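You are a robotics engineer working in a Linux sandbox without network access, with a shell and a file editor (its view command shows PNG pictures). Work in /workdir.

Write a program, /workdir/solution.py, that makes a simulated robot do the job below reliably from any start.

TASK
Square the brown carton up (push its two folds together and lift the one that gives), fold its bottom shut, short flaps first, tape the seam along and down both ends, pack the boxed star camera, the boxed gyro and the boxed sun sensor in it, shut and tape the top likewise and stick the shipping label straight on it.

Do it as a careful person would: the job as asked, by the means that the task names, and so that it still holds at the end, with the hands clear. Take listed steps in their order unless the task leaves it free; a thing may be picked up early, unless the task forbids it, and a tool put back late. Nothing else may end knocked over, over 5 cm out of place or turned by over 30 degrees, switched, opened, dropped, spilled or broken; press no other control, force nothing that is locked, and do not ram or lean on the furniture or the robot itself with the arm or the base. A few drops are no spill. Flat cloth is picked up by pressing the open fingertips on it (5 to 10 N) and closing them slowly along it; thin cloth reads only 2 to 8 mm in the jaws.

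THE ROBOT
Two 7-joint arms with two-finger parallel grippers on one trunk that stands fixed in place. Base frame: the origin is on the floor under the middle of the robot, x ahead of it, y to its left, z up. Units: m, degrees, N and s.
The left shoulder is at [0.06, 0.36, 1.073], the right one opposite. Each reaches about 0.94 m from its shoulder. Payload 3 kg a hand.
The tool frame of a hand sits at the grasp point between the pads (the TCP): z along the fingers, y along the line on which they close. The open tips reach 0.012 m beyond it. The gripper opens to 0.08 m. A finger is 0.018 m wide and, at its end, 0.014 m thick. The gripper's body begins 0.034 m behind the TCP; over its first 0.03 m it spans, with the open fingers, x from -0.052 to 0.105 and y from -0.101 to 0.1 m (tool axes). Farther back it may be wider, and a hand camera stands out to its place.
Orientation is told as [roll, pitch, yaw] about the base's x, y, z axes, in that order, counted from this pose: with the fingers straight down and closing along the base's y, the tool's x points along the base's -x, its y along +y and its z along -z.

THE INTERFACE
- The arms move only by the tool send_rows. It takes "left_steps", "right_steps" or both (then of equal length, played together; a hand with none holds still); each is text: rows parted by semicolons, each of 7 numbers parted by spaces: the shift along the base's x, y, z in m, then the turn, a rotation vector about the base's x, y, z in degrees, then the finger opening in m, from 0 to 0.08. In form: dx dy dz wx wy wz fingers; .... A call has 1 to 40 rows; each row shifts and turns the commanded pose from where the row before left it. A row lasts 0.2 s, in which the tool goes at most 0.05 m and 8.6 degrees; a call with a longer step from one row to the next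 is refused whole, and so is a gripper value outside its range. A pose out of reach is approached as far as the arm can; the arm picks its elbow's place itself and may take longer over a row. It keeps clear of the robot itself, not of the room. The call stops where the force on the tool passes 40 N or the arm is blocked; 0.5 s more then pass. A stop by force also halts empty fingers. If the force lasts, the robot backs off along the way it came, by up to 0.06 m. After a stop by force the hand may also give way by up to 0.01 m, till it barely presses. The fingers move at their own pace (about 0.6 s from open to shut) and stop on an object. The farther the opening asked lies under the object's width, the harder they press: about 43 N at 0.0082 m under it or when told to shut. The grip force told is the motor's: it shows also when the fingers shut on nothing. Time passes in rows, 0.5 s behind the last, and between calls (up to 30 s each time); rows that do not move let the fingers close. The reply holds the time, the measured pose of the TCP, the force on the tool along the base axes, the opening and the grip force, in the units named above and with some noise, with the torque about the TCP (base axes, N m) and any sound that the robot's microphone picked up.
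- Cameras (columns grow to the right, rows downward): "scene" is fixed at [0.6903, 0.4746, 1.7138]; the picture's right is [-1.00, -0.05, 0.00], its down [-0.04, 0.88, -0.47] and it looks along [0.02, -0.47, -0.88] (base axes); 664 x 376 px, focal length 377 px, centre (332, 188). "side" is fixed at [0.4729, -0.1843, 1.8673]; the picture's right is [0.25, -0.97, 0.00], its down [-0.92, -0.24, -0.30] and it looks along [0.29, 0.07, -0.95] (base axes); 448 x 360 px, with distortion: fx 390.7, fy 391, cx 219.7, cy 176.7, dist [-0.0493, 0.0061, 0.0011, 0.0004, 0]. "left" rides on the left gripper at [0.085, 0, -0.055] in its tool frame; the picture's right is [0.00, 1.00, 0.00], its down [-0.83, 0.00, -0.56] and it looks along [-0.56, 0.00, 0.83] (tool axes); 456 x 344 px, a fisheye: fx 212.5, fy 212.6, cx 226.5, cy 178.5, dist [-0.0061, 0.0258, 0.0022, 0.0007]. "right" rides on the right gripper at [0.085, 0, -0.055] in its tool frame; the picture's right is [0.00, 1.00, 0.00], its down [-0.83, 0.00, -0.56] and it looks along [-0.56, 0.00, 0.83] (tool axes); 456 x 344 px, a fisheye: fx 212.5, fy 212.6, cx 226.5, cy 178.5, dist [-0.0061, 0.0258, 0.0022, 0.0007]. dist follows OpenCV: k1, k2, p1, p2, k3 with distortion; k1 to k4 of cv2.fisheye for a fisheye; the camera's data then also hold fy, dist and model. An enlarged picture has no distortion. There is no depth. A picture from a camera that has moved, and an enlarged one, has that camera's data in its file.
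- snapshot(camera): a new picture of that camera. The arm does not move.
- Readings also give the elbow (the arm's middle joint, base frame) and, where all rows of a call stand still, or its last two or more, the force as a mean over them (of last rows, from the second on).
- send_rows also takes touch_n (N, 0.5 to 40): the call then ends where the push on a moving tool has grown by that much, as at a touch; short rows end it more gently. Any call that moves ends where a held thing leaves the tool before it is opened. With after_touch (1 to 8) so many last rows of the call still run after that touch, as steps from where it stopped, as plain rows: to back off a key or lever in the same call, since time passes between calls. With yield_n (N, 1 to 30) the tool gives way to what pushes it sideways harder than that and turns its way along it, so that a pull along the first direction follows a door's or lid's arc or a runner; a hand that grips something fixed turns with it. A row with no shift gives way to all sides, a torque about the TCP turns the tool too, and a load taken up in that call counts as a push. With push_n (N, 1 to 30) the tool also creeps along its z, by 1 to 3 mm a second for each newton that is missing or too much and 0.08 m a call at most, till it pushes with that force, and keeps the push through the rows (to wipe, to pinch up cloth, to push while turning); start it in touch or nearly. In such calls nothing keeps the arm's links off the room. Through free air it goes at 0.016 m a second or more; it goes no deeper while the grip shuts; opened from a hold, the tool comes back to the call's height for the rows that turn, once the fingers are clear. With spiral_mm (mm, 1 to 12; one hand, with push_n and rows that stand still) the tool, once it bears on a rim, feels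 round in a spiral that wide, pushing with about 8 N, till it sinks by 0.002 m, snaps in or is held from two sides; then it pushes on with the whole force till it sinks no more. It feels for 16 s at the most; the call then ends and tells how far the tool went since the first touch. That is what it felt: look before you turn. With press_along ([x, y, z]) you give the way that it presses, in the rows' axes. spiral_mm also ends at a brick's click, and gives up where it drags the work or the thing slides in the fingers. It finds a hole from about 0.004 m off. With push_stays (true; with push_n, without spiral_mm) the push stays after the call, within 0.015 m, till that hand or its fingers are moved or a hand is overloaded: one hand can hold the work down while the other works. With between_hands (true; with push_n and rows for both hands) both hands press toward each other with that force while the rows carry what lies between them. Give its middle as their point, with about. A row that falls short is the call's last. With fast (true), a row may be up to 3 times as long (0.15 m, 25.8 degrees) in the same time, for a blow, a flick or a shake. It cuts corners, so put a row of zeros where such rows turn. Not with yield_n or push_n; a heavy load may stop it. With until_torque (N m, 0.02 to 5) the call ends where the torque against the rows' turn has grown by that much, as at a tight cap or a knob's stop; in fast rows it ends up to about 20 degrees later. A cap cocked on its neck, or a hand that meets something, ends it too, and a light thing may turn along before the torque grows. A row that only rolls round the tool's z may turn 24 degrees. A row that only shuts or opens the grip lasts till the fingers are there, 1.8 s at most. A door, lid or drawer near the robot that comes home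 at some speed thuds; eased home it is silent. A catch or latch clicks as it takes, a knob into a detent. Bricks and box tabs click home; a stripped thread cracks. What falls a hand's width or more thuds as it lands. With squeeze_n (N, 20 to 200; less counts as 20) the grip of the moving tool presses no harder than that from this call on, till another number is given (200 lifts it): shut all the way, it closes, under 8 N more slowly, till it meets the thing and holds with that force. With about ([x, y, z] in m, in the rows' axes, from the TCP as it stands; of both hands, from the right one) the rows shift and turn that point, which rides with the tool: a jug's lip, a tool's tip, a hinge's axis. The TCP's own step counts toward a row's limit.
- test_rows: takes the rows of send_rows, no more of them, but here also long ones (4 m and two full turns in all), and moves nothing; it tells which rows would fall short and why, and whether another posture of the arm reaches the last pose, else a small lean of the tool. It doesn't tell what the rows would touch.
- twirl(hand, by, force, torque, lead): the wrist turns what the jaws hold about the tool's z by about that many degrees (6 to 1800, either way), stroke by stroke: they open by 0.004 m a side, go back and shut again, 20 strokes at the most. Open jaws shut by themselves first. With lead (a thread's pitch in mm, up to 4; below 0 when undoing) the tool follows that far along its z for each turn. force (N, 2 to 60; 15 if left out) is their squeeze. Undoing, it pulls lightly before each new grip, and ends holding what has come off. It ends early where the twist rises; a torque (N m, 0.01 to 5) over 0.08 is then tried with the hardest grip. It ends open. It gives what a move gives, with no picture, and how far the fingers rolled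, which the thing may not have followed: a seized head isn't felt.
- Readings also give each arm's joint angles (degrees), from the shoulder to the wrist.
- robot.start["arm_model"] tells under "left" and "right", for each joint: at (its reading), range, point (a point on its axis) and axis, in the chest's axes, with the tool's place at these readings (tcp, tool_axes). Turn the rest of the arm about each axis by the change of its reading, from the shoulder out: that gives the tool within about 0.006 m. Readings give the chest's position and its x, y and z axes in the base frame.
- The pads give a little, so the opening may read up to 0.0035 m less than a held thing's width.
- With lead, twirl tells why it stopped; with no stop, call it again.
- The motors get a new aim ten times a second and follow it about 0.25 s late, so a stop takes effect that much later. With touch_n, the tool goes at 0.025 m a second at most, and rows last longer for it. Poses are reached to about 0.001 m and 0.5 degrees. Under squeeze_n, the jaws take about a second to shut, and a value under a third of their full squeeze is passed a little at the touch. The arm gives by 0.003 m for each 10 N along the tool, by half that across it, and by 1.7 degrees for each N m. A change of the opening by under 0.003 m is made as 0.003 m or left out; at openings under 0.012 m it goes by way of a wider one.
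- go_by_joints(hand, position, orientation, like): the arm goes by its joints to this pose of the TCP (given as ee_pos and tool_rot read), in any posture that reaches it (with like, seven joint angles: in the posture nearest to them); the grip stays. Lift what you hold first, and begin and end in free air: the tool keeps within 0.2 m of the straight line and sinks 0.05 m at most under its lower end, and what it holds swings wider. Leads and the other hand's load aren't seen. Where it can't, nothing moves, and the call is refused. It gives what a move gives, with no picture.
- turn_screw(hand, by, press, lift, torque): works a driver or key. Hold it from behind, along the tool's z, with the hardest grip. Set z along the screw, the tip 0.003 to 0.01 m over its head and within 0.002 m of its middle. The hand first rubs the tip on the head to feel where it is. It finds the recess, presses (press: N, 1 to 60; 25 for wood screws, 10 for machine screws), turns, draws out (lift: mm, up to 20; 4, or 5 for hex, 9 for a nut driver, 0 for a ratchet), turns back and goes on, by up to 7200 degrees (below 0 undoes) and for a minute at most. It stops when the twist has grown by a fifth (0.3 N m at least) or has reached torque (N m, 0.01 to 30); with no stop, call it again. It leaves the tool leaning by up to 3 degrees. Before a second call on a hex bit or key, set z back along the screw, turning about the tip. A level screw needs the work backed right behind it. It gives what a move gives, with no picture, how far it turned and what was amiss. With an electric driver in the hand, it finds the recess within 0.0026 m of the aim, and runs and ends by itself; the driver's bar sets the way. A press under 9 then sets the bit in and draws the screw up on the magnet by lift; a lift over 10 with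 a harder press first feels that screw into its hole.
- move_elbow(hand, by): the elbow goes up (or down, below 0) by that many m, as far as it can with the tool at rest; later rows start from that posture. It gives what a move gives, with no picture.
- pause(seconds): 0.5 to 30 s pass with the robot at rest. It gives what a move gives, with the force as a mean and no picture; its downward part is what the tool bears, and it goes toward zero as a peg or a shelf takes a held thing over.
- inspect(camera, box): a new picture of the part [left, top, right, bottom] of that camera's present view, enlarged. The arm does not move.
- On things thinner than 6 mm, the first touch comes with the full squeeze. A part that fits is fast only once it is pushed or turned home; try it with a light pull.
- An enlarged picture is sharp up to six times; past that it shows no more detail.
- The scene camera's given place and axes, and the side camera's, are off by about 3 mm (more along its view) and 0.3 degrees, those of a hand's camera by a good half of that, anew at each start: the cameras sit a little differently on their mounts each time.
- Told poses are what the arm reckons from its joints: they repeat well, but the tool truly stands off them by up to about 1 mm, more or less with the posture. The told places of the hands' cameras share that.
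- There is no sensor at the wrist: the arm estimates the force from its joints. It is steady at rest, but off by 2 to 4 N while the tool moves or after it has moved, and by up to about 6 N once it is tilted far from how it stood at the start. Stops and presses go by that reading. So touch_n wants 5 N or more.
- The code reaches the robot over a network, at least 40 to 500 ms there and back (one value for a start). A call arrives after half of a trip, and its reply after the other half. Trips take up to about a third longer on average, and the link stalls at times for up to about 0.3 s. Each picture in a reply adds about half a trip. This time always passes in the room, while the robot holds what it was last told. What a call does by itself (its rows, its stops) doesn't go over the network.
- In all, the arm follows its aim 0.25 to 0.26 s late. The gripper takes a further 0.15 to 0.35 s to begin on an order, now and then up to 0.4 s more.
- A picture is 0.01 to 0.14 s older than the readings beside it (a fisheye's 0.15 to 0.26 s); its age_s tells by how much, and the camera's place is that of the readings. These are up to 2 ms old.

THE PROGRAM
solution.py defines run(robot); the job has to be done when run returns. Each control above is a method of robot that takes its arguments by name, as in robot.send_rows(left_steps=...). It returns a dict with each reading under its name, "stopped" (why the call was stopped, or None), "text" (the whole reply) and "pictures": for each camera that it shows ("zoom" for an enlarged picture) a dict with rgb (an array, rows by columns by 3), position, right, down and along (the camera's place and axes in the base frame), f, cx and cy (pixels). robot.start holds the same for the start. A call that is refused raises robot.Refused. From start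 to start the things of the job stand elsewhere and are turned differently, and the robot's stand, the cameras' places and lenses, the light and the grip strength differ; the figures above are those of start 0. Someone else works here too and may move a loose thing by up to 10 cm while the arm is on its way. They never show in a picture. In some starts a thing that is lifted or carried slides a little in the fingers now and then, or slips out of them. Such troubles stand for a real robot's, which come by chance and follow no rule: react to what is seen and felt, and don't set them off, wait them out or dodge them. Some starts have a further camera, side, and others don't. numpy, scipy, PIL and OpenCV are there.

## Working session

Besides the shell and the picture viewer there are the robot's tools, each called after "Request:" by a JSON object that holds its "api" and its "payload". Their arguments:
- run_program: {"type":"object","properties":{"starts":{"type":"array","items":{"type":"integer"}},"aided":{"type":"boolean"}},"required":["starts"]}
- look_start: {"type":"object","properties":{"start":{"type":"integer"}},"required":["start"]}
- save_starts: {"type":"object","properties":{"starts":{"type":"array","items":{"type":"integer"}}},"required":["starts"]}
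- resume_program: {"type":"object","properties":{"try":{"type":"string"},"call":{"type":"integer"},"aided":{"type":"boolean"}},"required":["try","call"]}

Start 0 reads:
t: 0.0
left_ee_pos: [0.5719, 0.3195, 1.0371]
left_tool_rot: [0.0, 0.0, 0.0]
left_force: [0.0, 0.0, 0.0]
left_wrist_torque: [0.0, 0.0, 0.0]
left_grip_width: 0.08
left_gripper_force: 0.1
left_joint angles: [2.7, -3.6, 1.8, 128.1, 0.1, 55.5, 4.4]
left_elbow: [0.1221, 0.3552, 1.394]
right_ee_pos: [0.4923, -0.1684, 1.0178]
right_tool_rot: [0.0, 0.0, 0.0]
right_force: [0.0, 0.0, 0.0]
right_wrist_torque: [0.0, 0.0, 0.0]
right_grip_width: 0.08
right_gripper_force: 0.1
right_joint angles: [18.5, -9.0, 5.3, 137.2, 1.1, 51.7, 23.1]
right_elbow: [0.0879, -0.343, 1.398]
chest position: [-0.0001, 0.0, 1.0732]
chest axes: [[1.0, 0.0, 0.0], [0.0, 1.0, 0.0], [0.0, 0.0, 1.0]]
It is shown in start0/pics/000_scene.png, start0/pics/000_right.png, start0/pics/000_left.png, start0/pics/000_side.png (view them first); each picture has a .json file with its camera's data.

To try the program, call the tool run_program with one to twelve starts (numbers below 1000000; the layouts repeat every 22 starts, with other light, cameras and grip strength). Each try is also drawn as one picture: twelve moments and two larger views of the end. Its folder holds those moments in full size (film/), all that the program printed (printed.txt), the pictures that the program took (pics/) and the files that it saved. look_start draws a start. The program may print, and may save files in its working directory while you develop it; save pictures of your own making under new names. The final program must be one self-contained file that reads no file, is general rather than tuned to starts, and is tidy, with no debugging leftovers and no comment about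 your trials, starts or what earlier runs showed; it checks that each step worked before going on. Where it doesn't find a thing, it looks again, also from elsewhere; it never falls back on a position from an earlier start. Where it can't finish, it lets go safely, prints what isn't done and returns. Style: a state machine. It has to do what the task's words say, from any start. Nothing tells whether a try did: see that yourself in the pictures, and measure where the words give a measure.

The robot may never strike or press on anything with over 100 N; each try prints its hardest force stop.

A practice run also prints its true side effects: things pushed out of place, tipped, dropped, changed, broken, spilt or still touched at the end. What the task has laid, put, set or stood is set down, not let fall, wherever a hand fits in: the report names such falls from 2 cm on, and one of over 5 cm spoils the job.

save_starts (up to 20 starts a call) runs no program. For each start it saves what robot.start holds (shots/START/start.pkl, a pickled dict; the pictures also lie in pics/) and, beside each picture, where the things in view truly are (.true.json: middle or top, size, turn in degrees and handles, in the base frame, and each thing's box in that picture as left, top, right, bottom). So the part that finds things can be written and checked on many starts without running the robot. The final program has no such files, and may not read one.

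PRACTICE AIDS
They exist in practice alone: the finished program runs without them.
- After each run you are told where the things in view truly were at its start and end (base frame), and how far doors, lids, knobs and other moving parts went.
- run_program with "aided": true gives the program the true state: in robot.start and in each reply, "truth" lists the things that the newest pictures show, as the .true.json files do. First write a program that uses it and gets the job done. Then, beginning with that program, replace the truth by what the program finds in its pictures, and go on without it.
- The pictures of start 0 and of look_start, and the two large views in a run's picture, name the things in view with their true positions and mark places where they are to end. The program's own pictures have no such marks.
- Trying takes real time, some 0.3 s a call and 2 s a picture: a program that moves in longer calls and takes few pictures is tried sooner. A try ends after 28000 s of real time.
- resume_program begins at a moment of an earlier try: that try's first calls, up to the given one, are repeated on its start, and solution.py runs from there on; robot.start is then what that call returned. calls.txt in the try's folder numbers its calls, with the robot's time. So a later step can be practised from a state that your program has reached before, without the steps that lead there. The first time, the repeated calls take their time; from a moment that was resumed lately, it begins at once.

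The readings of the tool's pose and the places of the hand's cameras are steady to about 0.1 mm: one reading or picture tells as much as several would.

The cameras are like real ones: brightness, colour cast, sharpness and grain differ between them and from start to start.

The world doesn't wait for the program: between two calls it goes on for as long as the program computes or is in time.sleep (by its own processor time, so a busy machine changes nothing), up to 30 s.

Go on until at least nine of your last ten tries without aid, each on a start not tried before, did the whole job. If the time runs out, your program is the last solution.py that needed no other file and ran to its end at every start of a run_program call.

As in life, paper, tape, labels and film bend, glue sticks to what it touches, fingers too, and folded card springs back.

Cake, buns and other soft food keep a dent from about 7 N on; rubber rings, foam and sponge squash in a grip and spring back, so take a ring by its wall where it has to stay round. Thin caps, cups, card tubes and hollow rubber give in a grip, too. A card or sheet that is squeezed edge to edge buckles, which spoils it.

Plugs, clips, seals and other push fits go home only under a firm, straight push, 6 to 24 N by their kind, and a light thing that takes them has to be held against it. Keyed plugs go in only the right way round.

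```bash
cd /workdir; ls -laR . | head -50; cat start0/pics/*.json; nproc; free -g; python3 -c "import cv2, scipy, numpy, sys; print(cv2.__version__, scipy.__version__, numpy.__version__, sys.version)"
```

```text
.:
total 16
drwxr-xr-x  4 agent agent 4096 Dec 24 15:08 .
drwxr-xr-x 22 root  root  4096 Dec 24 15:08 ..
drwxr-xr-x  2 agent agent 4096 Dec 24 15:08 pics
drwxr-xr-x  3 agent agent 4096 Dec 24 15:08 start0

./pics:
total 8
drwxr-xr-x 2 agent agent 4096 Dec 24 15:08 .
drwxr-xr-x 4 agent agent 4096 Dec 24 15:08 ..

./start0:
total 12
drwxr-xr-x 3 agent agent 4096 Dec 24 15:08 .
drwxr-xr-x 4 agent agent 4096 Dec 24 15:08 ..
drwxr-xr-x 2 agent agent 4096 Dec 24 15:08 pics

./start0/pics:
total 1088
drwxr-xr-x 2 agent agent   4096 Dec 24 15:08 .
drwxr-xr-x 3 agent agent   4096 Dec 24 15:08 ..
-rw-r--r-- 1 agent agent    273 Jan  1  1970 000_left.json
-rw-r--r-- 1 agent agent 259569 Jan  1  1970 000_left.png
-rw-r--r-- 1 agent agent    272 Jan  1  1970 000_right.json
-rw-r--r-- 1 agent agent 219207 Jan  1  1970 000_right.png
-rw-r--r-- 1 agent agent    198 Jan  1  1970 000_scene.json
-rw-r--r-- 1 agent agent 365935 Jan  1  1970 000_scene.png
-rw-r--r-- 1 agent agent    277 Jan  1  1970 000_side.json
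-rw-r--r-- 1 agent agent 233873 Jan  1  1970 000_side.png
{"position": [0.4869, 0.3191, 1.0918], "right": [-0.0004, 1.0, -0.0011], "down": [0.8268, 0.0009, 0.5626], "along": [0.5626, -0.0008, -0.8268], "f": 212.5, "cx": 226.5, "cy": 178.5, "fy": 212.6, "dist": [-0.0061, 0.0258, 0.0022, 0.0007], "model": "fisheye", "age_s": 0.163}{"position": [0.4068, -0.1687, 1.0731], "right": [-0.0008, 1.0, -0.0004], "down": [0.8268, 0.0009, 0.5624], "along": [0.5624, 0.0002, -0.8268], "f": 212.5, "cx": 226.5, "cy": 178.5, "fy": 212.6, "dist": [-0.0061, 0.0258, 0.0022, 0.0007], "model": "fisheye", "age_s": 0.24}{"position": [0.6903, 0.4746, 1.7138], "right": [-0.9987, -0.0508, 0.0], "down": [-0.0449, 0.882, -0.4691], "along": [0.0238, -0.4685, -0.8832], "f": 377.2, "cx": 332.0, "cy": 188.0, "age_s": 0.041}{"position": [0.4729, -0.1843, 1.8673], "right": [0.2498, -0.9683, 0.0], "down": [-0.9244, -0.2385, -0.2978], "along": [0.2883, 0.0744, -0.9546], "f": 390.7, "cx": 219.7, "cy": 176.7, "fy": 391.0, "dist": [-0.0493, 0.0061, 0.0011, 0.0004, 0], "model": "radial", "age_s": 0.025}2
               total        used        free      shared  buff/cache   available
Mem:               3           0           3           0           0           3
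Swap:              0           0           0
4.12.0 1.16.1 2.3.5 3.13.15 (main, Aug  5 2026, 12:25:43) [GCC 15.3.0]
```

View /workdir/start0/pics/000_scene.png

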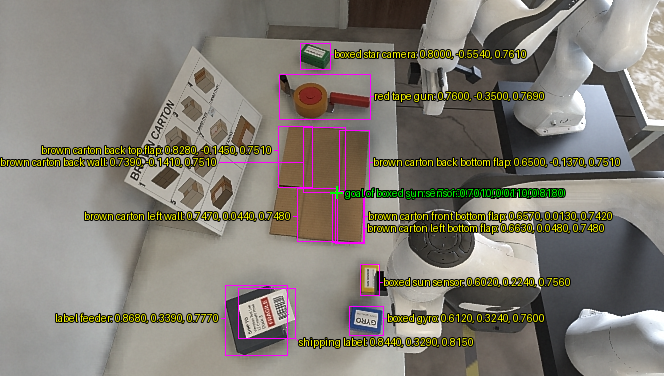

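View /workdir/start0/pics/000_side.png

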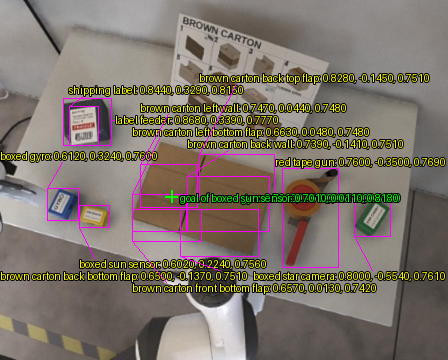

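View /workdir/start0/pics/000_left.png

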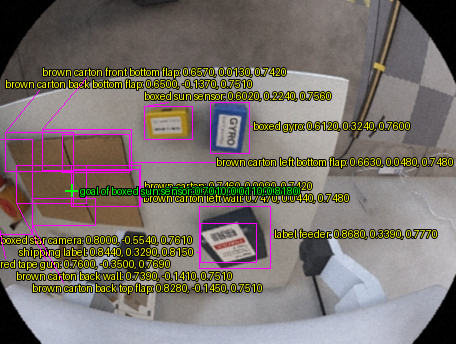

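View /workdir/start0/pics/000_right.png

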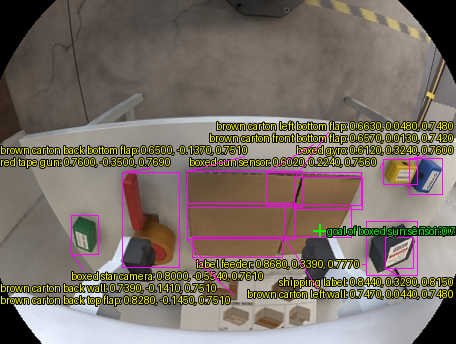

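Request:
{"api": "save_starts", "payload": {"starts": [0,1,2,3,4,5,6,7,8,9,10,11,12,13,14,15,16,17,18,19]}}

```text
shots/0: start.pkl, pics/000_scene.true.json, pics/000_right.true.json, pics/000_left.true.json, pics/000_side.true.json
shots/1: start.pkl, pics/000_scene.true.json, pics/000_right.true.json, pics/000_left.true.json, pics/000_side.true.json
shots/2: start.pkl, pics/000_scene.true.json, pics/000_right.true.json, pics/000_left.true.json, pics/000_side.true.json
shots/3: start.pkl, pics/000_scene.true.json, pics/000_right.true.json, pics/000_left.true.json, pics/000_side.true.json
shots/4: start.pkl, pics/000_scene.true.json, pics/000_right.true.json, pics/000_left.true.json, pics/000_side.true.json
shots/5: start.pkl, pics/000_scene.true.json, pics/000_right.true.json, pics/000_left.true.json, pics/000_side.true.json
shots/6: start.pkl, pics/000_scene.true.json, pics/000_right.true.json, pics/000_left.true.json, pics/000_side.true.json
shots/7: start.pkl, pics/000_scene.true.json, pics/000_right.true.json, pics/000_left.true.json, pics/000_side.true.json
shots/8: start.pkl, pics/000_scene.true.json, pics/000_right.true.json, pics/000_left.true.json, pics/000_side.true.json
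shots/9: start.pkl, pics/000_scene.true.json, pics/000_right.true.json, pics/000_left.true.json, pics/000_side.true.json
shots/10: start.pkl, pics/000_scene.true.json, pics/000_right.true.json, pics/000_left.true.json, pics/000_side.true.json
shots/11: start.pkl, pics/000_scene.true.json, pics/000_right.true.json, pics/000_left.true.json, pics/000_side.true.json
shots/12: start.pkl, pics/000_scene.true.json, pics/000_right.true.json, pics/000_left.true.json, pics/000_side.true.json
shots/13: start.pkl, pics/000_scene.true.json, pics/000_right.true.json, pics/000_left.true.json, pics/000_side.true.json
shots/14: start.pkl, pics/000_scene.true.json, pics/000_right.true.json, pics/000_left.true.json, pics/000_side.true.json
shots/15: start.pkl, pics/000_scene.true.json, pics/000_right.true.json, pics/000_left.true.json, pics/000_side.true.json
shots/16: start.pkl, pics/000_scene.true.json, pics/000_right.true.json, pics/000_left.true.json, pics/000_side.true.json
shots/17: start.pkl, pics/000_scene.true.json, pics/000_right.true.json, pics/000_left.true.json, pics/000_side.true.json
shots/18: start.pkl, pics/000_scene.true.json, pics/000_right.true.json, pics/000_left.true.json, pics/000_side.true.json
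shots/19: start.pkl, pics/000_scene.true.json, pics/000_right.true.json, pics/000_left.true.json, pics/000_side.true.json
```

Request:
{"api": "save_starts", "payload": {"starts": [20,21]}}

```text
shots/20: start.pkl, pics/000_scene.true.json, pics/000_right.true.json, pics/000_left.true.json, pics/000_side.true.json
shots/21: start.pkl, pics/000_scene.true.json, pics/000_right.true.json, pics/000_left.true.json, pics/000_side.true.json
```

```bash
cd /workdir; cat shots/0/pics/000_scene.true.json | python3 -m json.tool --compact | sed 's/},{/},\n{/g'; python3 -c "
import pickle
d=pickle.load(open('shots/0/start.pkl','rb'))
for k,v in d.items():
    if k=='pictures':
        for c,p in v.items(): print(c,{a:(b.shape if hasattr(b,'shape') else b) for a,b in p.items()})
    else: print(k,v)
"
```

```text
{"time_s":0.0,"things":[{"name":"brown carton","centre":[0.746,0.009,0.742],"size":[0.22,0.101,0.004],"yaw":-93.0,"tilt":0,"foot_top_z":[0.74,0.743]},
{"name":"boxed star camera","centre":[0.8,-0.554,0.761],"size":[0.095,0.052,0.042],"yaw":-23.0,"tilt":0,"foot_top_z":[0.74,0.782],"box":[300,43,330,69]},
{"name":"brown carton inside","top":[0.701,0.011,0.818],"size":[0.208,0.138],"yaw":-93.0},
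{"name":"boxed gyro","centre":[0.612,0.324,0.76],"size":[0.075,0.052,0.04],"yaw":-6.0,"tilt":0,"foot_top_z":[0.74,0.78],"box":[349,306,383,335]},
{"name":"boxed sun sensor","centre":[0.602,0.224,0.756],"size":[0.07,0.045,0.032],"yaw":-90.0,"tilt":0,"foot_top_z":[0.74,0.772],"box":[360,264,379,295]},
{"name":"shipping label","centre":[0.844,0.329,0.815],"size":[0.076,0.114,0.0],"yaw":-66.0,"tilt":0,"foot_top_z":[0.814,0.816],"box":[238,288,295,338]},
{"name":"brown carton back bottom flap","centre":[0.65,-0.137,0.751],"handles":[[0.619,-0.171,0.751]],"moves":"turns","axis":[-0.04,-1.0,0.0],"pivot":[0.689,-0.139,0.751],"now":0.0,"shut_open":[90.0,0.0],"box":[339,130,369,193]},
{"name":"brown carton back wall","centre":[0.739,-0.141,0.751],"moves":"turns","axis":[-1.0,0.04,0.0],"pivot":[0.734,-0.251,0.749],"now":178.0,"shut_open":[90.0,0.0],"box":[303,127,345,192]},
{"name":"brown carton front bottom flap","centre":[0.657,0.013,0.742],"handles":[[0.629,0.05,0.742]],"moves":"turns","axis":[0.04,1.0,0.0],"pivot":[0.695,0.011,0.742],"now":0.0,"shut_open":[90.0,0.0],"box":[335,191,364,243]},
{"name":"brown carton left bottom flap","centre":[0.663,0.048,0.748],"handles":[[0.632,0.025,0.749]],"moves":"turns","axis":[-0.04,-1.0,0.03],"pivot":[0.701,0.046,0.748],"now":0.0,"shut_open":[90.0,0.0],"box":[332,192,363,242]},
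{"name":"label feeder","centre":[0.868,0.339,0.777],"size":[0.12,0.118,0.075],"yaw":-66.0,"tilt":0,"foot_top_z":[0.74,0.815],"box":[225,285,287,355]},
{"name":"red tape gun","centre":[0.76,-0.35,0.769],"size":[0.307,0.125,0.058],"yaw":-7.0,"tilt":0,"foot_top_z":[0.74,0.798],"handles":[[0.665,-0.355,0.769]],"box":[279,74,370,119]},
{"name":"brown carton left wall","centre":[0.747,0.044,0.748],"moves":"turns","axis":[-1.0,0.04,0.0],"pivot":[0.744,-0.031,0.749],"now":2.0,"shut_open":[90.0,0.0],"box":[297,188,337,241]},
{"name":"brown carton back top flap","centre":[0.828,-0.145,0.751],"handles":[[0.858,-0.146,0.751]],"moves":"turns","axis":[0.04,1.0,0.0],"pivot":[0.79,-0.143,0.751],"now":0.0,"shut_open":[90.0,0.0],"box":[278,126,312,187]}]}
stopped None
text t: 0.0
left_ee_pos: [0.5719, 0.3195, 1.0371]
left_tool_rot: [0.0, 0.0, 0.0]
left_force: [0.0, 0.0, 0.0]
left_wrist_torque: [0.0, 0.0, 0.0]
left_grip_width: 0.08
left_gripper_force: 0.1
left_joint angles: [2.7, -3.6, 1.8, 128.1, 0.1, 55.5, 4.4]
left_elbow: [0.1221, 0.3552, 1.394]
right_ee_pos: [0.4923, -0.1684, 1.0178]
right_tool_rot: [0.0, 0.0, 0.0]
right_force: [0.0, 0.0, 0.0]
right_wrist_torque: [0.0, 0.0, 0.0]
right_grip_width: 0.08
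right_gripper_force: 0.1
right_joint angles: [18.5, -9.0, 5.3, 137.2, 1.1, 51.7, 23.1]
right_elbow: [0.0879, -0.343, 1.398]
chest position: [-0.0001, 0.0, 1.0732]
chest axes: [[1.0, 0.0, 0.0], [0.0, 1.0, 0.0], [0.0, 0.0, 1.0]]
t 0.0
left_ee_pos [0.5719, 0.3195, 1.0371]
left_tool_rot [0.0, 0.0, 0.0]
left_force [0.0, 0.0, 0.0]
left_wrist_torque [0.0, 0.0, 0.0]
left_grip_width 0.08
left_gripper_force 0.1
left_joint angles [2.7, -3.6, 1.8, 128.1, 0.1, 55.5, 4.4]
left_elbow [0.1221, 0.3552, 1.394]
right_ee_pos [0.4923, -0.1684, 1.0178]
right_tool_rot [0.0, 0.0, 0.0]
right_force [0.0, 0.0, 0.0]
right_wrist_torque [0.0, 0.0, 0.0]
right_grip_width 0.08
right_gripper_force 0.1
right_joint angles [18.5, -9.0, 5.3, 137.2, 1.1, 51.7, 23.1]
right_elbow [0.0879, -0.343, 1.398]
chest position [-0.0001, 0.0, 1.0732]
chest axes [[1.0, 0.0, 0.0], [0.0, 1.0, 0.0], [0.0, 0.0, 1.0]]
scene {'position': (3,), 'right': (3,), 'down': (3,), 'along': (3,), 'f': 377.2, 'cx': 332.0, 'cy': 188.0, 'age_s': 0.041, 'rgb': (376, 664, 3)}
right {'position': (3,), 'right': (3,), 'down': (3,), 'along': (3,), 'f': 212.5, 'cx': 226.5, 'cy': 178.5, 'fy': 212.6, 'dist': (4,), 'model': 'fisheye', 'age_s': 0.24, 'rgb': (344, 456, 3)}
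left {'position': (3,), 'right': (3,), 'down': (3,), 'along': (3,), 'f': 212.5, 'cx': 226.5, 'cy': 178.5, 'fy': 212.6, 'dist': (4,), 'model': 'fisheye', 'age_s': 0.163, 'rgb': (344, 456, 3)}
side {'position': (3,), 'right': (3,), 'down': (3,), 'along': (3,), 'f': 390.7, 'cx': 219.7, 'cy': 176.7, 'fy': 391.0, 'dist': (5,), 'model': 'radial', 'age_s': 0.025, 'rgb': (360, 448, 3)}
arm_model {'left': {'at': [2.74, -3.64, 1.75, 128.14, 0.15, 55.5, 4.39], 'range': [[-164.0, 164.0], [-99.0, 99.0], [-164.0, 164.0], [6.0, 174.0], [-164.0, 164.0], [-33.0, 179.0], [-209.0, 119.0]], 'point': [[0.06, 0.36, 0.0], [0.06, 0.36, 0.0], [0.0399, 0.361, 0.3154], [0.122, 0.3545, 0.3206], [0.4841, 0.3264, 0.1711], [0.4841, 0.3264, 0.1711], [0.5719, 0.3196, 0.0641]], 'axis': [[0.0, 0.0, -1.0], [0.0478, 0.9989, 0.0], [0.0635, -0.003, -0.998], [0.0782, 0.9969, 0.0019], [-0.8217, 0.0633, 0.5663], [0.0767, 0.9971, -0.0002], [-0.0001, 0.0002, 1.0]], 'slides': [False, False, False, False, False, False, False], 'tcp': [0.5719, 0.3196, -0.0359], 'tool_axes': [[-1.0, 0.0001, -0.0001], [0.0001, 1.0, -0.0002], [0.0001, -0.0002, -1.0]]}, 'right': {'at': [18.51, -8.97, 5.3, 137.22, 1.06, 51.72, 23.08], 'range': [[-164.0, 164.0], [-99.0, 99.0], [-164.0, 164.0], [6.0, 174.0], [-164.0, 164.0], [-33.0, 179.0], [-209.0, 119.0]], 'point': [[0.06, -0.36, 0.0], [0.06, -0.36, 0.0], [0.0133, -0.3756, 0.3121], [0.0878, -0.3426, 0.3249], [0.4115, -0.203, 0.1518], [0.4115, -0.203, 0.1518], [0.4924, -0.1685, 0.0448]], 'axis': [[0.0, 0.0, 1.0], [-0.3174, 0.9483, 0.0], [-0.1478, -0.0495, 0.9878], [-0.4026, 0.9152, -0.0144], [0.722, 0.3079, -0.6196], [-0.3922, 0.9199, 0.0001], [-0.0002, 0.0, -1.0]], 'slides': [False, False, False, False, False, False, False], 'tcp': [0.4924, -0.1685, -0.0552], 'tool_axes': [[-1.0, -0.0001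, 0.0002], [-0.0001, 1.0, 0.0], [-0.0002, 0.0, -1.0]]}}
```

View /workdir/shots/0/pics/000_scene.png

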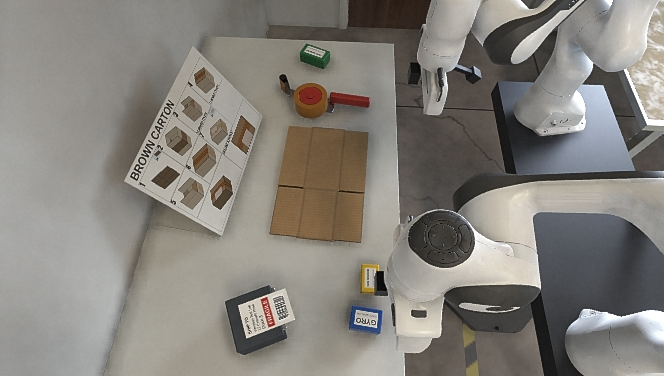

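```bash
cd /workdir; mkdir -p v; cat > summ.py <<'E'
import json,glob,pickle,numpy as np
from PIL import Image
ims=[]
for s in range(22):
    d=pickle.load(open(f'shots/{s}/start.pkl','rb'))
    T={}
    for f in glob.glob(f'shots/{s}/pics/*.true.json'):
        for t in json.load(open(f))['things']: T[t['name']]=t
    print('---',s,list(d['pictures']),d['left_ee_pos'],d['right_ee_pos'],d['chest position'],d['pictures']['scene']['position'],d['pictures']['scene']['f'])
    for n in sorted(T):
        t=T[n]
        if 'size' in t: print('   ',n,t.get('centre',t.get('top')),t['size'],t['yaw'],t.get('handles',''))
    ims.append(d['pictures']['scene']['rgb'])
for k in range(4):
    sub=ims[k*6:k*6+6]
    W=np.zeros((376*3,664*2,3),np.uint8)
    for i,m in enumerate(sub): W[(i//2)*376:(i//2)*376+m.shape[0],(i%2)*664:(i%2)*664+m.shape[1]]=m
    Image.fromarray(W).save(f'v/m{k}.png')
E
python3 summ.py
```

```text
--- 0 ['scene', 'right', 'left', 'side'] [0.5719, 0.3195, 1.0371] [0.4923, -0.1684, 1.0178] [-0.0001, 0.0, 1.0732] [0.6903 0.4746 1.7138] 377.2
    boxed gyro [0.612, 0.324, 0.76] [0.075, 0.052, 0.04] -6.0 
    boxed star camera [0.8, -0.554, 0.761] [0.095, 0.052, 0.042] -23.0 
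    boxed sun sensor [0.602, 0.224, 0.756] [0.07, 0.045, 0.032] -90.0 
    brown carton [0.746, 0.009, 0.742] [0.22, 0.101, 0.004] -93.0 
    brown carton inside [0.701, 0.011, 0.818] [0.208, 0.138] -93.0 
    label feeder [0.868, 0.339, 0.777] [0.12, 0.118, 0.075] -66.0 
    red tape gun [0.76, -0.35, 0.769] [0.307, 0.125, 0.058] -7.0 [[0.665, -0.355, 0.769]]
    shipping label [0.844, 0.329, 0.815] [0.076, 0.114, 0.0] -66.0 
--- 1 ['scene', 'right', 'left', 'side'] [0.4396, 0.2775, 1.0552] [0.6499, -0.1475, 1.0052] [-0.0, -0.0002, 1.0729] [0.7112 0.7248 1.5295] 405.3
    boxed gyro [0.604, 0.357, 0.76] [0.075, 0.052, 0.04] 165.0 
    boxed star camera [0.732, -0.48, 0.761] [0.095, 0.052, 0.042] -41.0 
    boxed sun sensor [0.915, 0.281, 0.756] [0.07, 0.045, 0.032] 58.0 
    brown carton [0.725, 0.125, 0.742] [0.22, 0.101, 0.004] -103.0 
    brown carton inside [0.681, 0.136, 0.818] [0.208, 0.138] -103.0 
    leaflet [1.026, -0.022, 0.873] [0.42, 0.193, 0.265] -82.0 
    red tape gun [0.697, -0.212, 0.769] [0.307, 0.125, 0.058] 4.0 [[0.605, -0.236, 0.769]]
    shipping label [0.782, 0.42, 0.815] [0.076, 0.114, 0.0] -92.0 
--- 2 ['scene', 'right', 'left', 'side'] [0.4872, 0.3512, 1.0389] [0.5878, -0.1316, 1.073] [0.0001, 0.0001, 1.073] [0.6245 0.863  1.4019] 516.5
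    boxed gyro [0.666, 0.379, 0.76] [0.075, 0.052, 0.04] -25.0 
    boxed star camera [0.775, -0.424, 0.761] [0.095, 0.052, 0.042] 36.0 
    boxed sun sensor [0.777, 0.29, 0.756] [0.07, 0.045, 0.032] 9.0 
    brown carton [0.687, 0.111, 0.742] [0.22, 0.101, 0.004] -78.0 
    brown carton inside [0.643, 0.101, 0.818] [0.208, 0.138] -78.0 
    red tape gun [0.764, -0.261, 0.769] [0.307, 0.125, 0.058] 8.0 [[0.674, -0.291, 0.769]]
    shipping label [0.899, 0.391, 0.815] [0.076, 0.114, 0.0] -64.0 
--- 3 ['scene', 'right', 'left', 'side'] [0.3233, 0.6873, 1.0315] [0.5949, -0.1229, 1.0385] [-0.0, -0.0, 1.073] [0.4639 0.8355 1.744 ] 516.5
    boxed gyro [0.66, 0.368, 0.76] [0.075, 0.052, 0.04] -123.0 
    boxed star camera [0.727, -0.418, 0.761] [0.095, 0.052, 0.042] -125.0 
    boxed sun sensor [0.829, 0.245, 0.756] [0.07, 0.045, 0.032] -161.0 
    brown carton [0.697, 0.068, 0.742] [0.22, 0.101, 0.004] -74.0 
    brown carton inside [0.654, 0.056, 0.818] [0.208, 0.138] -74.0 
    red tape gun [0.807, -0.225, 0.769] [0.307, 0.125, 0.058] 2.0 [[0.714, -0.246, 0.769]]
    shipping label [0.862, 0.44, 0.815] [0.076, 0.114, 0.0] -75.0 
--- 4 ['scene', 'right', 'left', 'side'] [0.5059, 0.2905, 1.0774] [0.566, -0.1637, 0.9909] [-0.0, 0.0001, 1.073] [0.6196 0.698  1.557 ] 452.1
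    boxed gyro [0.706, 0.288, 0.76] [0.075, 0.052, 0.04] 153.0 
    boxed star camera [0.615, -0.478, 0.761] [0.095, 0.052, 0.042] 3.0 
    boxed sun sensor [0.817, 0.308, 0.756] [0.07, 0.045, 0.032] -20.0 
    brown carton [0.689, 0.081, 0.742] [0.22, 0.101, 0.004] -82.0 
    brown carton inside [0.645, 0.075, 0.818] [0.208, 0.138] -82.0 
    label feeder [0.715, 0.422, 0.777] [0.12, 0.118, 0.075] -85.0 
    red tape gun [0.71, -0.309, 0.769] [0.307, 0.125, 0.058] 8.0 [[0.62, -0.339, 0.769]]
    shipping label [0.689, 0.419, 0.815] [0.076, 0.114, 0.0] -85.0 
--- 5 ['scene', 'right', 'left', 'side'] [0.4983, 0.2558, 0.9903] [0.6365, -0.1871, 1.0183] [-0.0, 0.0, 1.0731] [0.4835 0.7176 1.4316] 458.1
    boxed gyro [0.67, 0.225, 0.76] [0.075, 0.052, 0.04] 157.0 
    boxed star camera [0.713, -0.509, 0.761] [0.095, 0.052, 0.042] -102.0 
    boxed sun sensor [0.782, 0.215, 0.756] [0.07, 0.045, 0.032] -156.0 
    brown carton [0.719, -0.014, 0.742] [0.22, 0.101, 0.004] -106.0 
    brown carton inside [0.676, -0.002, 0.818] [0.208, 0.138] -106.0 
    label feeder [0.736, 0.383, 0.777] [0.12, 0.118, 0.075] -78.0 
    red tape gun [0.719, -0.36, 0.769] [0.307, 0.125, 0.058] 6.0 [[0.627, -0.387, 0.769]]
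    shipping label [0.711, 0.378, 0.815] [0.076, 0.114, 0.0] -78.0 
--- 6 ['scene', 'right', 'left', 'side'] [0.5876, 0.3626, 1.0224] [0.6098, -0.1471, 1.0845] [-0.0002, -0.0002, 1.073] [ 0.2264 -0.6395  1.3859] 426.8
    boxed gyro [0.656, 0.356, 0.76] [0.075, 0.052, 0.04] -163.0 
    boxed star camera [0.68, -0.398, 0.761] [0.095, 0.052, 0.042] 142.0 
    boxed sun sensor [0.916, 0.161, 0.756] [0.07, 0.045, 0.032] 80.0 
    brown carton [0.737, 0.115, 0.742] [0.22, 0.101, 0.004] -90.0 
    brown carton inside [0.692, 0.115, 0.818] [0.208, 0.138] -90.0 
    label feeder [0.818, 0.43, 0.777] [0.12, 0.118, 0.075] -90.0 
    red tape gun [0.751, -0.248, 0.769] [0.307, 0.125, 0.058] 5.0 [[0.659, -0.273, 0.769]]
    shipping label [0.792, 0.43, 0.815] [0.076, 0.114, 0.0] -90.0 
--- 7 ['scene', 'right', 'left', 'side'] [0.3144, 0.694, 1.0289] [0.5358, -0.1507, 0.9839] [-0.0001, 0.0001, 1.073] [0.2314 0.7337 1.7721] 516.5
    boxed gyro [0.719, 0.429, 0.76] [0.075, 0.052, 0.04] -85.0 
    boxed star camera [0.712, -0.475, 0.761] [0.095, 0.052, 0.042] -122.0 
    boxed sun sensor [0.717, 0.262, 0.756] [0.07, 0.045, 0.032] 105.0 
    brown carton inside [0.67, 0.09, 0.818] [0.208, 0.138] -110.0 
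    red tape gun [0.8, -0.242, 0.769] [0.307, 0.125, 0.058] 27.0 [[0.725, -0.301, 0.769]]
    shipping label [0.846, 0.463, 0.815] [0.076, 0.114, 0.0] -110.0 
--- 8 ['scene', 'right', 'left', 'side'] [0.5592, 0.3138, 0.9776] [0.5229, -0.1089, 0.979] [-0.0, -0.0001, 1.073] [ 0.4485 -0.7724  1.543 ] 451.9
    boxed gyro [0.648, 0.376, 0.76] [0.075, 0.052, 0.04] 156.0 
    boxed star camera [0.809, -0.468, 0.761] [0.095, 0.052, 0.042] 83.0 
    boxed sun sensor [0.815, 0.308, 0.756] [0.07, 0.045, 0.032] 49.0 
    brown carton inside [0.656, 0.094, 0.818] [0.208, 0.138] -96.0 
    label feeder [0.874, 0.446, 0.777] [0.12, 0.118, 0.075] -112.0 
    red tape gun [0.742, -0.25, 0.769] [0.307, 0.125, 0.058] 16.0 [[0.657, -0.293, 0.769]]
    shipping label [0.85, 0.455, 0.815] [0.076, 0.114, 0.0] -112.0 
--- 9 ['scene', 'right', 'left', 'side'] [0.6118, 0.3259, 1.0018] [0.5795, -0.1328, 0.9955] [-0.0002, 0.0001, 1.073] [0.9403 0.6064 1.6334] 384.6
    boxed gyro [0.68, 0.309, 0.76] [0.075, 0.052, 0.04] 67.0 
    boxed star camera [0.763, -0.388, 0.761] [0.095, 0.052, 0.042] 18.0 
    boxed sun sensor [0.891, 0.26, 0.756] [0.07, 0.045, 0.032] -160.0 
    brown carton [0.721, 0.109, 0.742] [0.22, 0.101, 0.004] -91.0 
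    brown carton inside [0.676, 0.11, 0.818] [0.208, 0.138] -91.0 
    label feeder [0.842, 0.444, 0.777] [0.12, 0.118, 0.075] -85.0 
    red tape gun [0.701, -0.213, 0.769] [0.307, 0.125, 0.058] 0.0 [[0.607, -0.23, 0.769]]
    shipping label [0.816, 0.442, 0.815] [0.076, 0.114, 0.0] -85.0 
--- 10 ['scene', 'right', 'left', 'side'] [0.556, 0.3801, 1.033] [0.4991, -0.1304, 1.0661] [0.0, 0.0001, 1.073] [ 0.4573 -0.6135  1.6603] 433.0
    boxed gyro [0.618, 0.314, 0.76] [0.075, 0.052, 0.04] 36.0 
    boxed star camera [0.798, -0.413, 0.761] [0.095, 0.052, 0.042] 58.0 
    boxed sun sensor [0.726, 0.311, 0.756] [0.07, 0.045, 0.032] -169.0 
    brown carton inside [0.692, 0.115, 0.818] [0.208, 0.138] -90.0 
    red tape gun [0.777, -0.212, 0.769] [0.307, 0.125, 0.058] 5.0 [[0.686, -0.238, 0.769]]
    shipping label [0.92, 0.433, 0.815] [0.076, 0.114, 0.0] -112.0 
--- 11 ['scene', 'right', 'left', 'side'] [0.53, 0.4083, 0.9787] [0.6243, -0.1817, 0.9965] [-0.0001, 0.0001, 1.0731] [0.4184 0.6976 1.9762] 516.5
    boxed gyro [0.738, 0.281, 0.76] [0.075, 0.052, 0.04] -35.0 
    boxed star camera [0.705, -0.443, 0.761] [0.095, 0.052, 0.042] 97.0 
    boxed sun sensor [0.914, 0.247, 0.756] [0.07, 0.045, 0.032] -46.0 
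    brown carton [0.737, 0.115, 0.742] [0.22, 0.101, 0.004] -90.0 
    brown carton inside [0.692, 0.115, 0.818] [0.208, 0.138] -90.0 
    label feeder [0.818, 0.43, 0.777] [0.12, 0.118, 0.075] -90.0 
    red tape gun [0.751, -0.248, 0.769] [0.307, 0.125, 0.058] 5.0 [[0.659, -0.273, 0.769]]
    shipping label [0.792, 0.43, 0.815] [0.076, 0.114, 0.0] -90.0 
--- 12 ['scene', 'right', 'left', 'side'] [0.6039, 0.3277, 0.9833] [0.6351, -0.1684, 1.034] [-0.0, -0.0001, 1.073] [1.048  0.732  2.0271] 502.8
    boxed gyro [0.706, 0.288, 0.76] [0.075, 0.052, 0.04] -85.0 
    boxed star camera [0.769, -0.459, 0.761] [0.095, 0.052, 0.042] -98.0 
    boxed sun sensor [0.875, 0.275, 0.756] [0.07, 0.045, 0.032] -145.0 
    brown carton [0.704, 0.085, 0.742] [0.22, 0.101, 0.004] -99.0 
    brown carton inside [0.66, 0.093, 0.818] [0.208, 0.138] -99.0 
    label feeder [0.897, 0.46, 0.777] [0.12, 0.118, 0.075] -68.0 
    red tape gun [0.73, -0.256, 0.769] [0.307, 0.125, 0.058] 5.0 [[0.638, -0.281, 0.769]]
    shipping label [0.873, 0.45, 0.815] [0.076, 0.114, 0.0] -68.0 
--- 13 ['scene', 'right', 'left', 'side'] [0.5041, 0.3677, 1.0238] [0.6352, -0.1559, 0.9919] [-0.0, -0.0, 1.0731] [0.5031 0.5626 1.6968] 512.8
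    boxed gyro [0.867, 0.264, 0.76] [0.075, 0.052, 0.04] -47.0 
    boxed star camera [0.643, -0.473, 0.761] [0.095, 0.052, 0.042] -28.0 
    boxed sun sensor [0.618, 0.309, 0.756] [0.07, 0.045, 0.032] -154.0 
    brown carton [0.669, 0.133, 0.742] [0.22, 0.101, 0.004] -80.0 
    brown carton inside [0.625, 0.126, 0.818] [0.208, 0.138] -80.0 
    label feeder [0.857, 0.403, 0.777] [0.12, 0.118, 0.075] -107.0 
    red tape gun [0.781, -0.274, 0.769] [0.307, 0.125, 0.058] 12.0 [[0.693, -0.309, 0.769]]
    shipping label [0.832, 0.411, 0.815] [0.076, 0.114, 0.0] -107.0 
--- 14 ['scene', 'right', 'left', 'side'] [0.5267, 0.2138, 1.0229] [0.4987, -0.2736, 0.9886] [-0.0, 0.0001, 1.0728] [0.8041 0.5455 1.5595] 404.9
    boxed gyro [0.658, 0.208, 0.76] [0.075, 0.052, 0.04] -180.0 
    boxed star camera [0.767, -0.54, 0.761] [0.095, 0.052, 0.042] 68.0 
    boxed sun sensor [0.859, -0.151, 0.756] [0.07, 0.045, 0.032] 174.0 
    brown carton [0.692, -0.012, 0.742] [0.22, 0.101, 0.004] -107.0 
    brown carton inside [0.65, 0.001, 0.818] [0.208, 0.138] -107.0 
    label feeder [0.781, 0.291, 0.777] [0.12, 0.118, 0.075] -82.0 
    red tape gun [0.755, -0.345, 0.769] [0.307, 0.125, 0.058] -10.0 [[0.66, -0.346, 0.769]]
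    shipping label [0.755, 0.287, 0.815] [0.076, 0.114, 0.0] -82.0 
--- 15 ['scene', 'right', 'left', 'side'] [0.3337, 0.6781, 1.0249] [0.491, -0.1501, 1.0404] [0.0001, -0.0001, 1.073] [0.3799 0.9274 1.6375] 516.5
    boxed gyro [0.647, 0.274, 0.76] [0.075, 0.052, 0.04] 144.0 
    boxed star camera [0.784, -0.506, 0.761] [0.095, 0.052, 0.042] 131.0 
    boxed sun sensor [0.849, 0.261, 0.756] [0.07, 0.045, 0.032] -127.0 
    brown carton [0.73, 0.05, 0.742] [0.22, 0.101, 0.004] -108.0 
    brown carton inside [0.687, 0.063, 0.818] [0.208, 0.138] -108.0 
    shipping label [0.839, 0.415, 0.815] [0.076, 0.114, 0.0] -76.0 
--- 16 ['scene', 'right', 'left', 'side'] [0.4828, 0.2868, 1.0132] [0.6626, -0.1761, 1.0138] [0.0, 0.0002, 1.0731] [0.5057 0.8299 1.3946] 508.5
    boxed gyro [0.72, 0.297, 0.76] [0.075, 0.052, 0.04] 59.0 
    boxed star camera [0.805, -0.44, 0.761] [0.095, 0.052, 0.042] -133.0 
    boxed sun sensor [0.602, 0.352, 0.756] [0.07, 0.045, 0.032] -92.0 
    brown carton [0.724, 0.106, 0.742] [0.22, 0.101, 0.004] -98.0 
    brown carton inside [0.68, 0.112, 0.818] [0.208, 0.138] -98.0 
    red tape gun [0.754, -0.241, 0.769] [0.307, 0.125, 0.058] 10.0 [[0.665, -0.274, 0.769]]
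    shipping label [0.846, 0.437, 0.815] [0.076, 0.114, 0.0] -87.0 
--- 17 ['scene', 'right', 'left', 'side'] [0.5888, 0.1303, 0.9819] [0.4453, -0.2691, 1.0121] [0.0001, 0.0001, 1.073] [ 0.3441 -0.8147  1.575 ] 433.5
    boxed gyro [0.923, -0.138, 0.76] [0.075, 0.052, 0.04] 120.0 
    boxed star camera [0.639, -0.566, 0.761] [0.095, 0.052, 0.042] 137.0 
    boxed sun sensor [0.75, 0.145, 0.756] [0.07, 0.045, 0.032] -110.0 
    brown carton [0.688, -0.114, 0.742] [0.22, 0.101, 0.004] -107.0 
    brown carton inside [0.645, -0.1, 0.818] [0.208, 0.138] -107.0 
    shipping label [0.907, 0.2, 0.815] [0.076, 0.114, 0.0] -102.0 
--- 18 ['scene', 'right', 'left', 'side'] [0.308, 0.699, 1.0768] [0.6503, -0.1045, 1.0393] [-0.0001, 0.0001, 1.0731] [0.2368 0.7336 1.7913] 516.5
    boxed gyro [0.668, 0.391, 0.76] [0.075, 0.052, 0.04] -5.0 
    boxed star camera [0.795, -0.445, 0.761] [0.095, 0.052, 0.042] -33.0 
    boxed sun sensor [0.806, 0.333, 0.756] [0.07, 0.045, 0.032] 155.0 
    brown carton [0.701, 0.12, 0.742] [0.22, 0.101, 0.004] -77.0 
    brown carton inside [0.657, 0.11, 0.818] [0.208, 0.138] -77.0 
    red tape gun [0.737, -0.272, 0.769] [0.307, 0.125, 0.058] 4.0 [[0.645, -0.297, 0.769]]
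    shipping label [0.915, 0.408, 0.815] [0.076, 0.114, 0.0] -100.0 
--- 19 ['scene', 'right', 'left', 'side'] [0.4955, 0.2485, 1.0676] [0.5041, -0.2433, 1.009] [0.0001, 0.0001, 1.0729] [ 0.4917 -0.6621  1.6763] 486.8
    boxed gyro [0.71, 0.211, 0.76] [0.075, 0.052, 0.04] 39.0 
    boxed star camera [0.909, -0.531, 0.761] [0.095, 0.052, 0.042] -16.0 
    boxed sun sensor [0.863, 0.158, 0.756] [0.07, 0.045, 0.032] 69.0 
    brown carton inside [0.671, 0.002, 0.818] [0.208, 0.138] -101.0 
    red tape gun [0.743, -0.358, 0.769] [0.307, 0.125, 0.058] -4.0 [[0.648, -0.37, 0.769]]
    shipping label [0.832, 0.331, 0.815] [0.076, 0.114, 0.0] -122.0 
--- 20 ['scene', 'right', 'left', 'side'] [0.4717, 0.2306, 1.0061] [0.6626, -0.1841, 1.0084] [-0.0002, 0.0001, 1.073] [0.5708 0.815  1.4168] 463.3
    boxed gyro [0.934, 0.234, 0.76] [0.075, 0.052, 0.04] 169.0 
    boxed star camera [0.797, -0.469, 0.761] [0.095, 0.052, 0.042] 158.0 
    boxed sun sensor [0.782, 0.29, 0.756] [0.07, 0.045, 0.032] -126.0 
    brown carton [0.716, 0.093, 0.742] [0.22, 0.101, 0.004] -111.0 
    brown carton inside [0.674, 0.109, 0.818] [0.208, 0.138] -111.0 
    label feeder [0.693, 0.454, 0.777] [0.12, 0.118, 0.075] -81.0 
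    red tape gun [0.771, -0.213, 0.769] [0.307, 0.125, 0.058] 12.0 [[0.683, -0.249, 0.769]]
    shipping label [0.668, 0.449, 0.815] [0.076, 0.114, 0.0] -81.0 
--- 21 ['scene', 'right', 'left', 'side'] [0.5996, 0.2926, 0.9981] [0.5055, -0.1402, 1.0789] [-0.0, 0.0001, 1.0731] [ 0.5597 -0.6911  1.6119] 394.8
    boxed gyro [0.749, 0.282, 0.76] [0.075, 0.052, 0.04] 125.0 
    boxed star camera [0.773, -0.475, 0.761] [0.095, 0.052, 0.042] -121.0 
    boxed sun sensor [0.912, 0.249, 0.756] [0.07, 0.045, 0.032] -151.0 
    brown carton inside [0.648, 0.082, 0.818] [0.208, 0.138] -103.0 
    label feeder [0.734, 0.42, 0.777] [0.12, 0.118, 0.075] -106.0 
    shipping label [0.709, 0.427, 0.815] [0.076, 0.114, 0.0] -106.0 
```

View /workdir/v/m0.png

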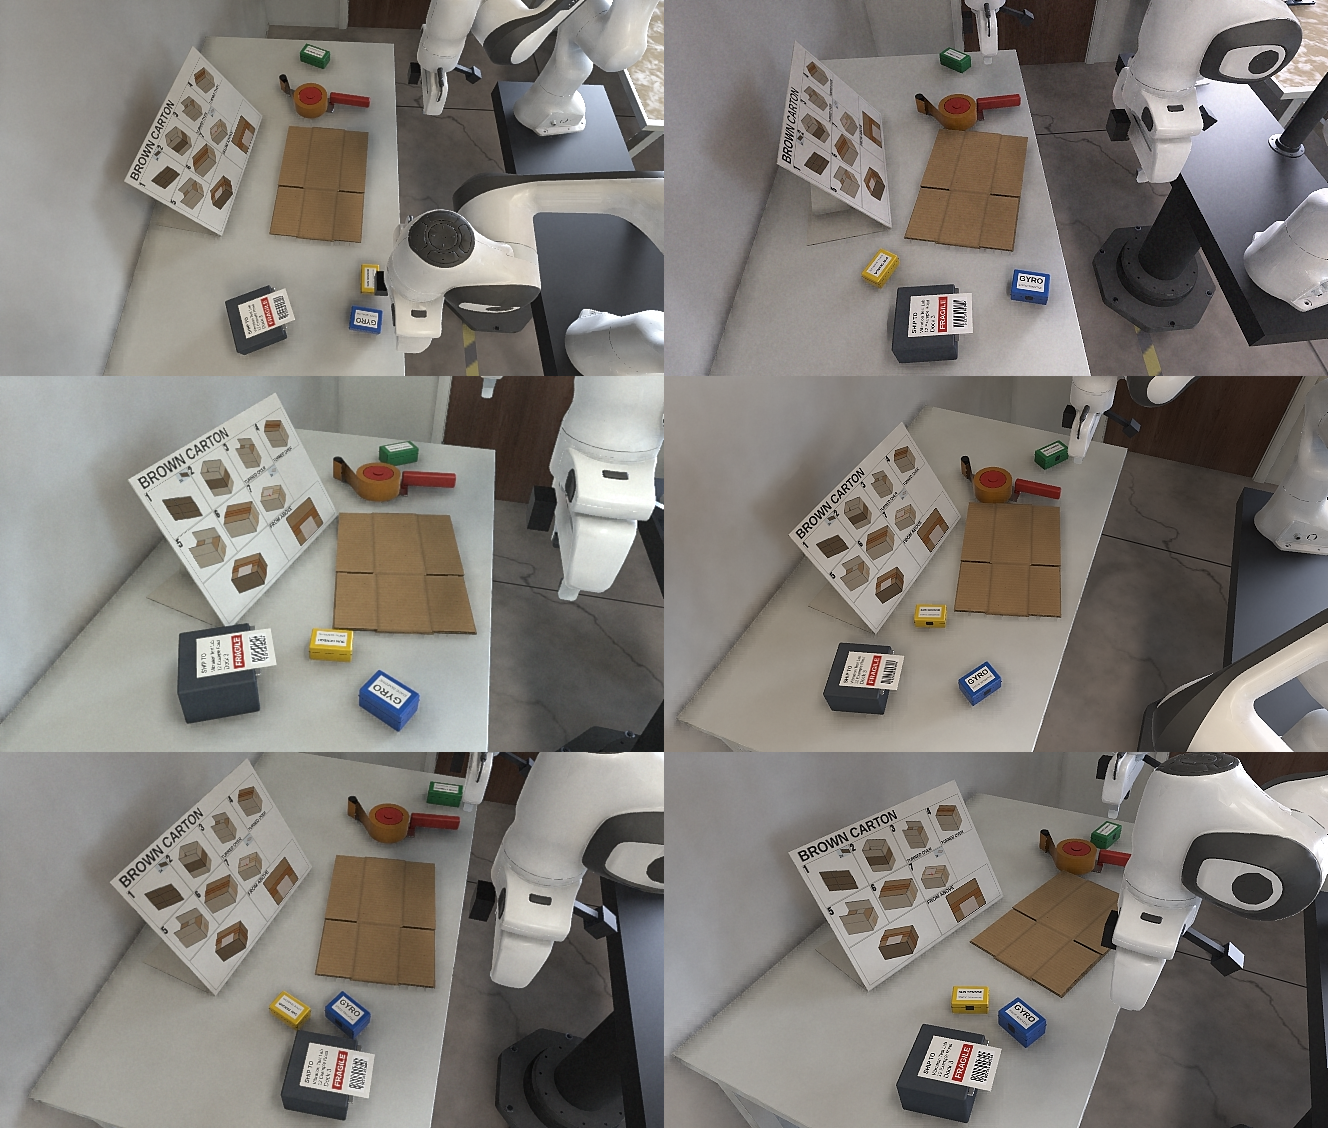

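```bash
cd /workdir; cat > solution.py <<'E'
import numpy as np, os
from PIL import Image
def run(robot):
    print(os.getcwd(), os.listdir('.'), os.path.exists('/workdir/summ.py'))
    print([a for a in dir(robot) if not a.startswith('_')])
    print(robot.start.get('truth'))
    def z(cam, box, name):
        r = robot.inspect(camera=cam, box=box)
        p = r['pictures']['zoom']
        print(name, p['rgb'].shape, p['f'], r['t'])
        Image.fromarray(p['rgb']).save(name + '.png')
        return r
    z('side', [170, 10, 350, 145], 'leaf_all')
    z('side', [175, 20, 265, 85], 'leaf_a')
    z('side', [250, 35, 340, 100], 'leaf_b')
    z('side', [175, 60, 265, 125], 'leaf_c')
    z('side', [250, 80, 340, 145], 'leaf_d')
    z('scene', [270, 60, 380, 130], 'gun')
    z('side', [265, 160, 365, 270], 'gun2')
    r = z('scene', [215, 275, 315, 360], 'feed')
    z('scene', [255, 115, 385, 255], 'carton')
    print(r['text'])
E
```

```text
(no output)
```

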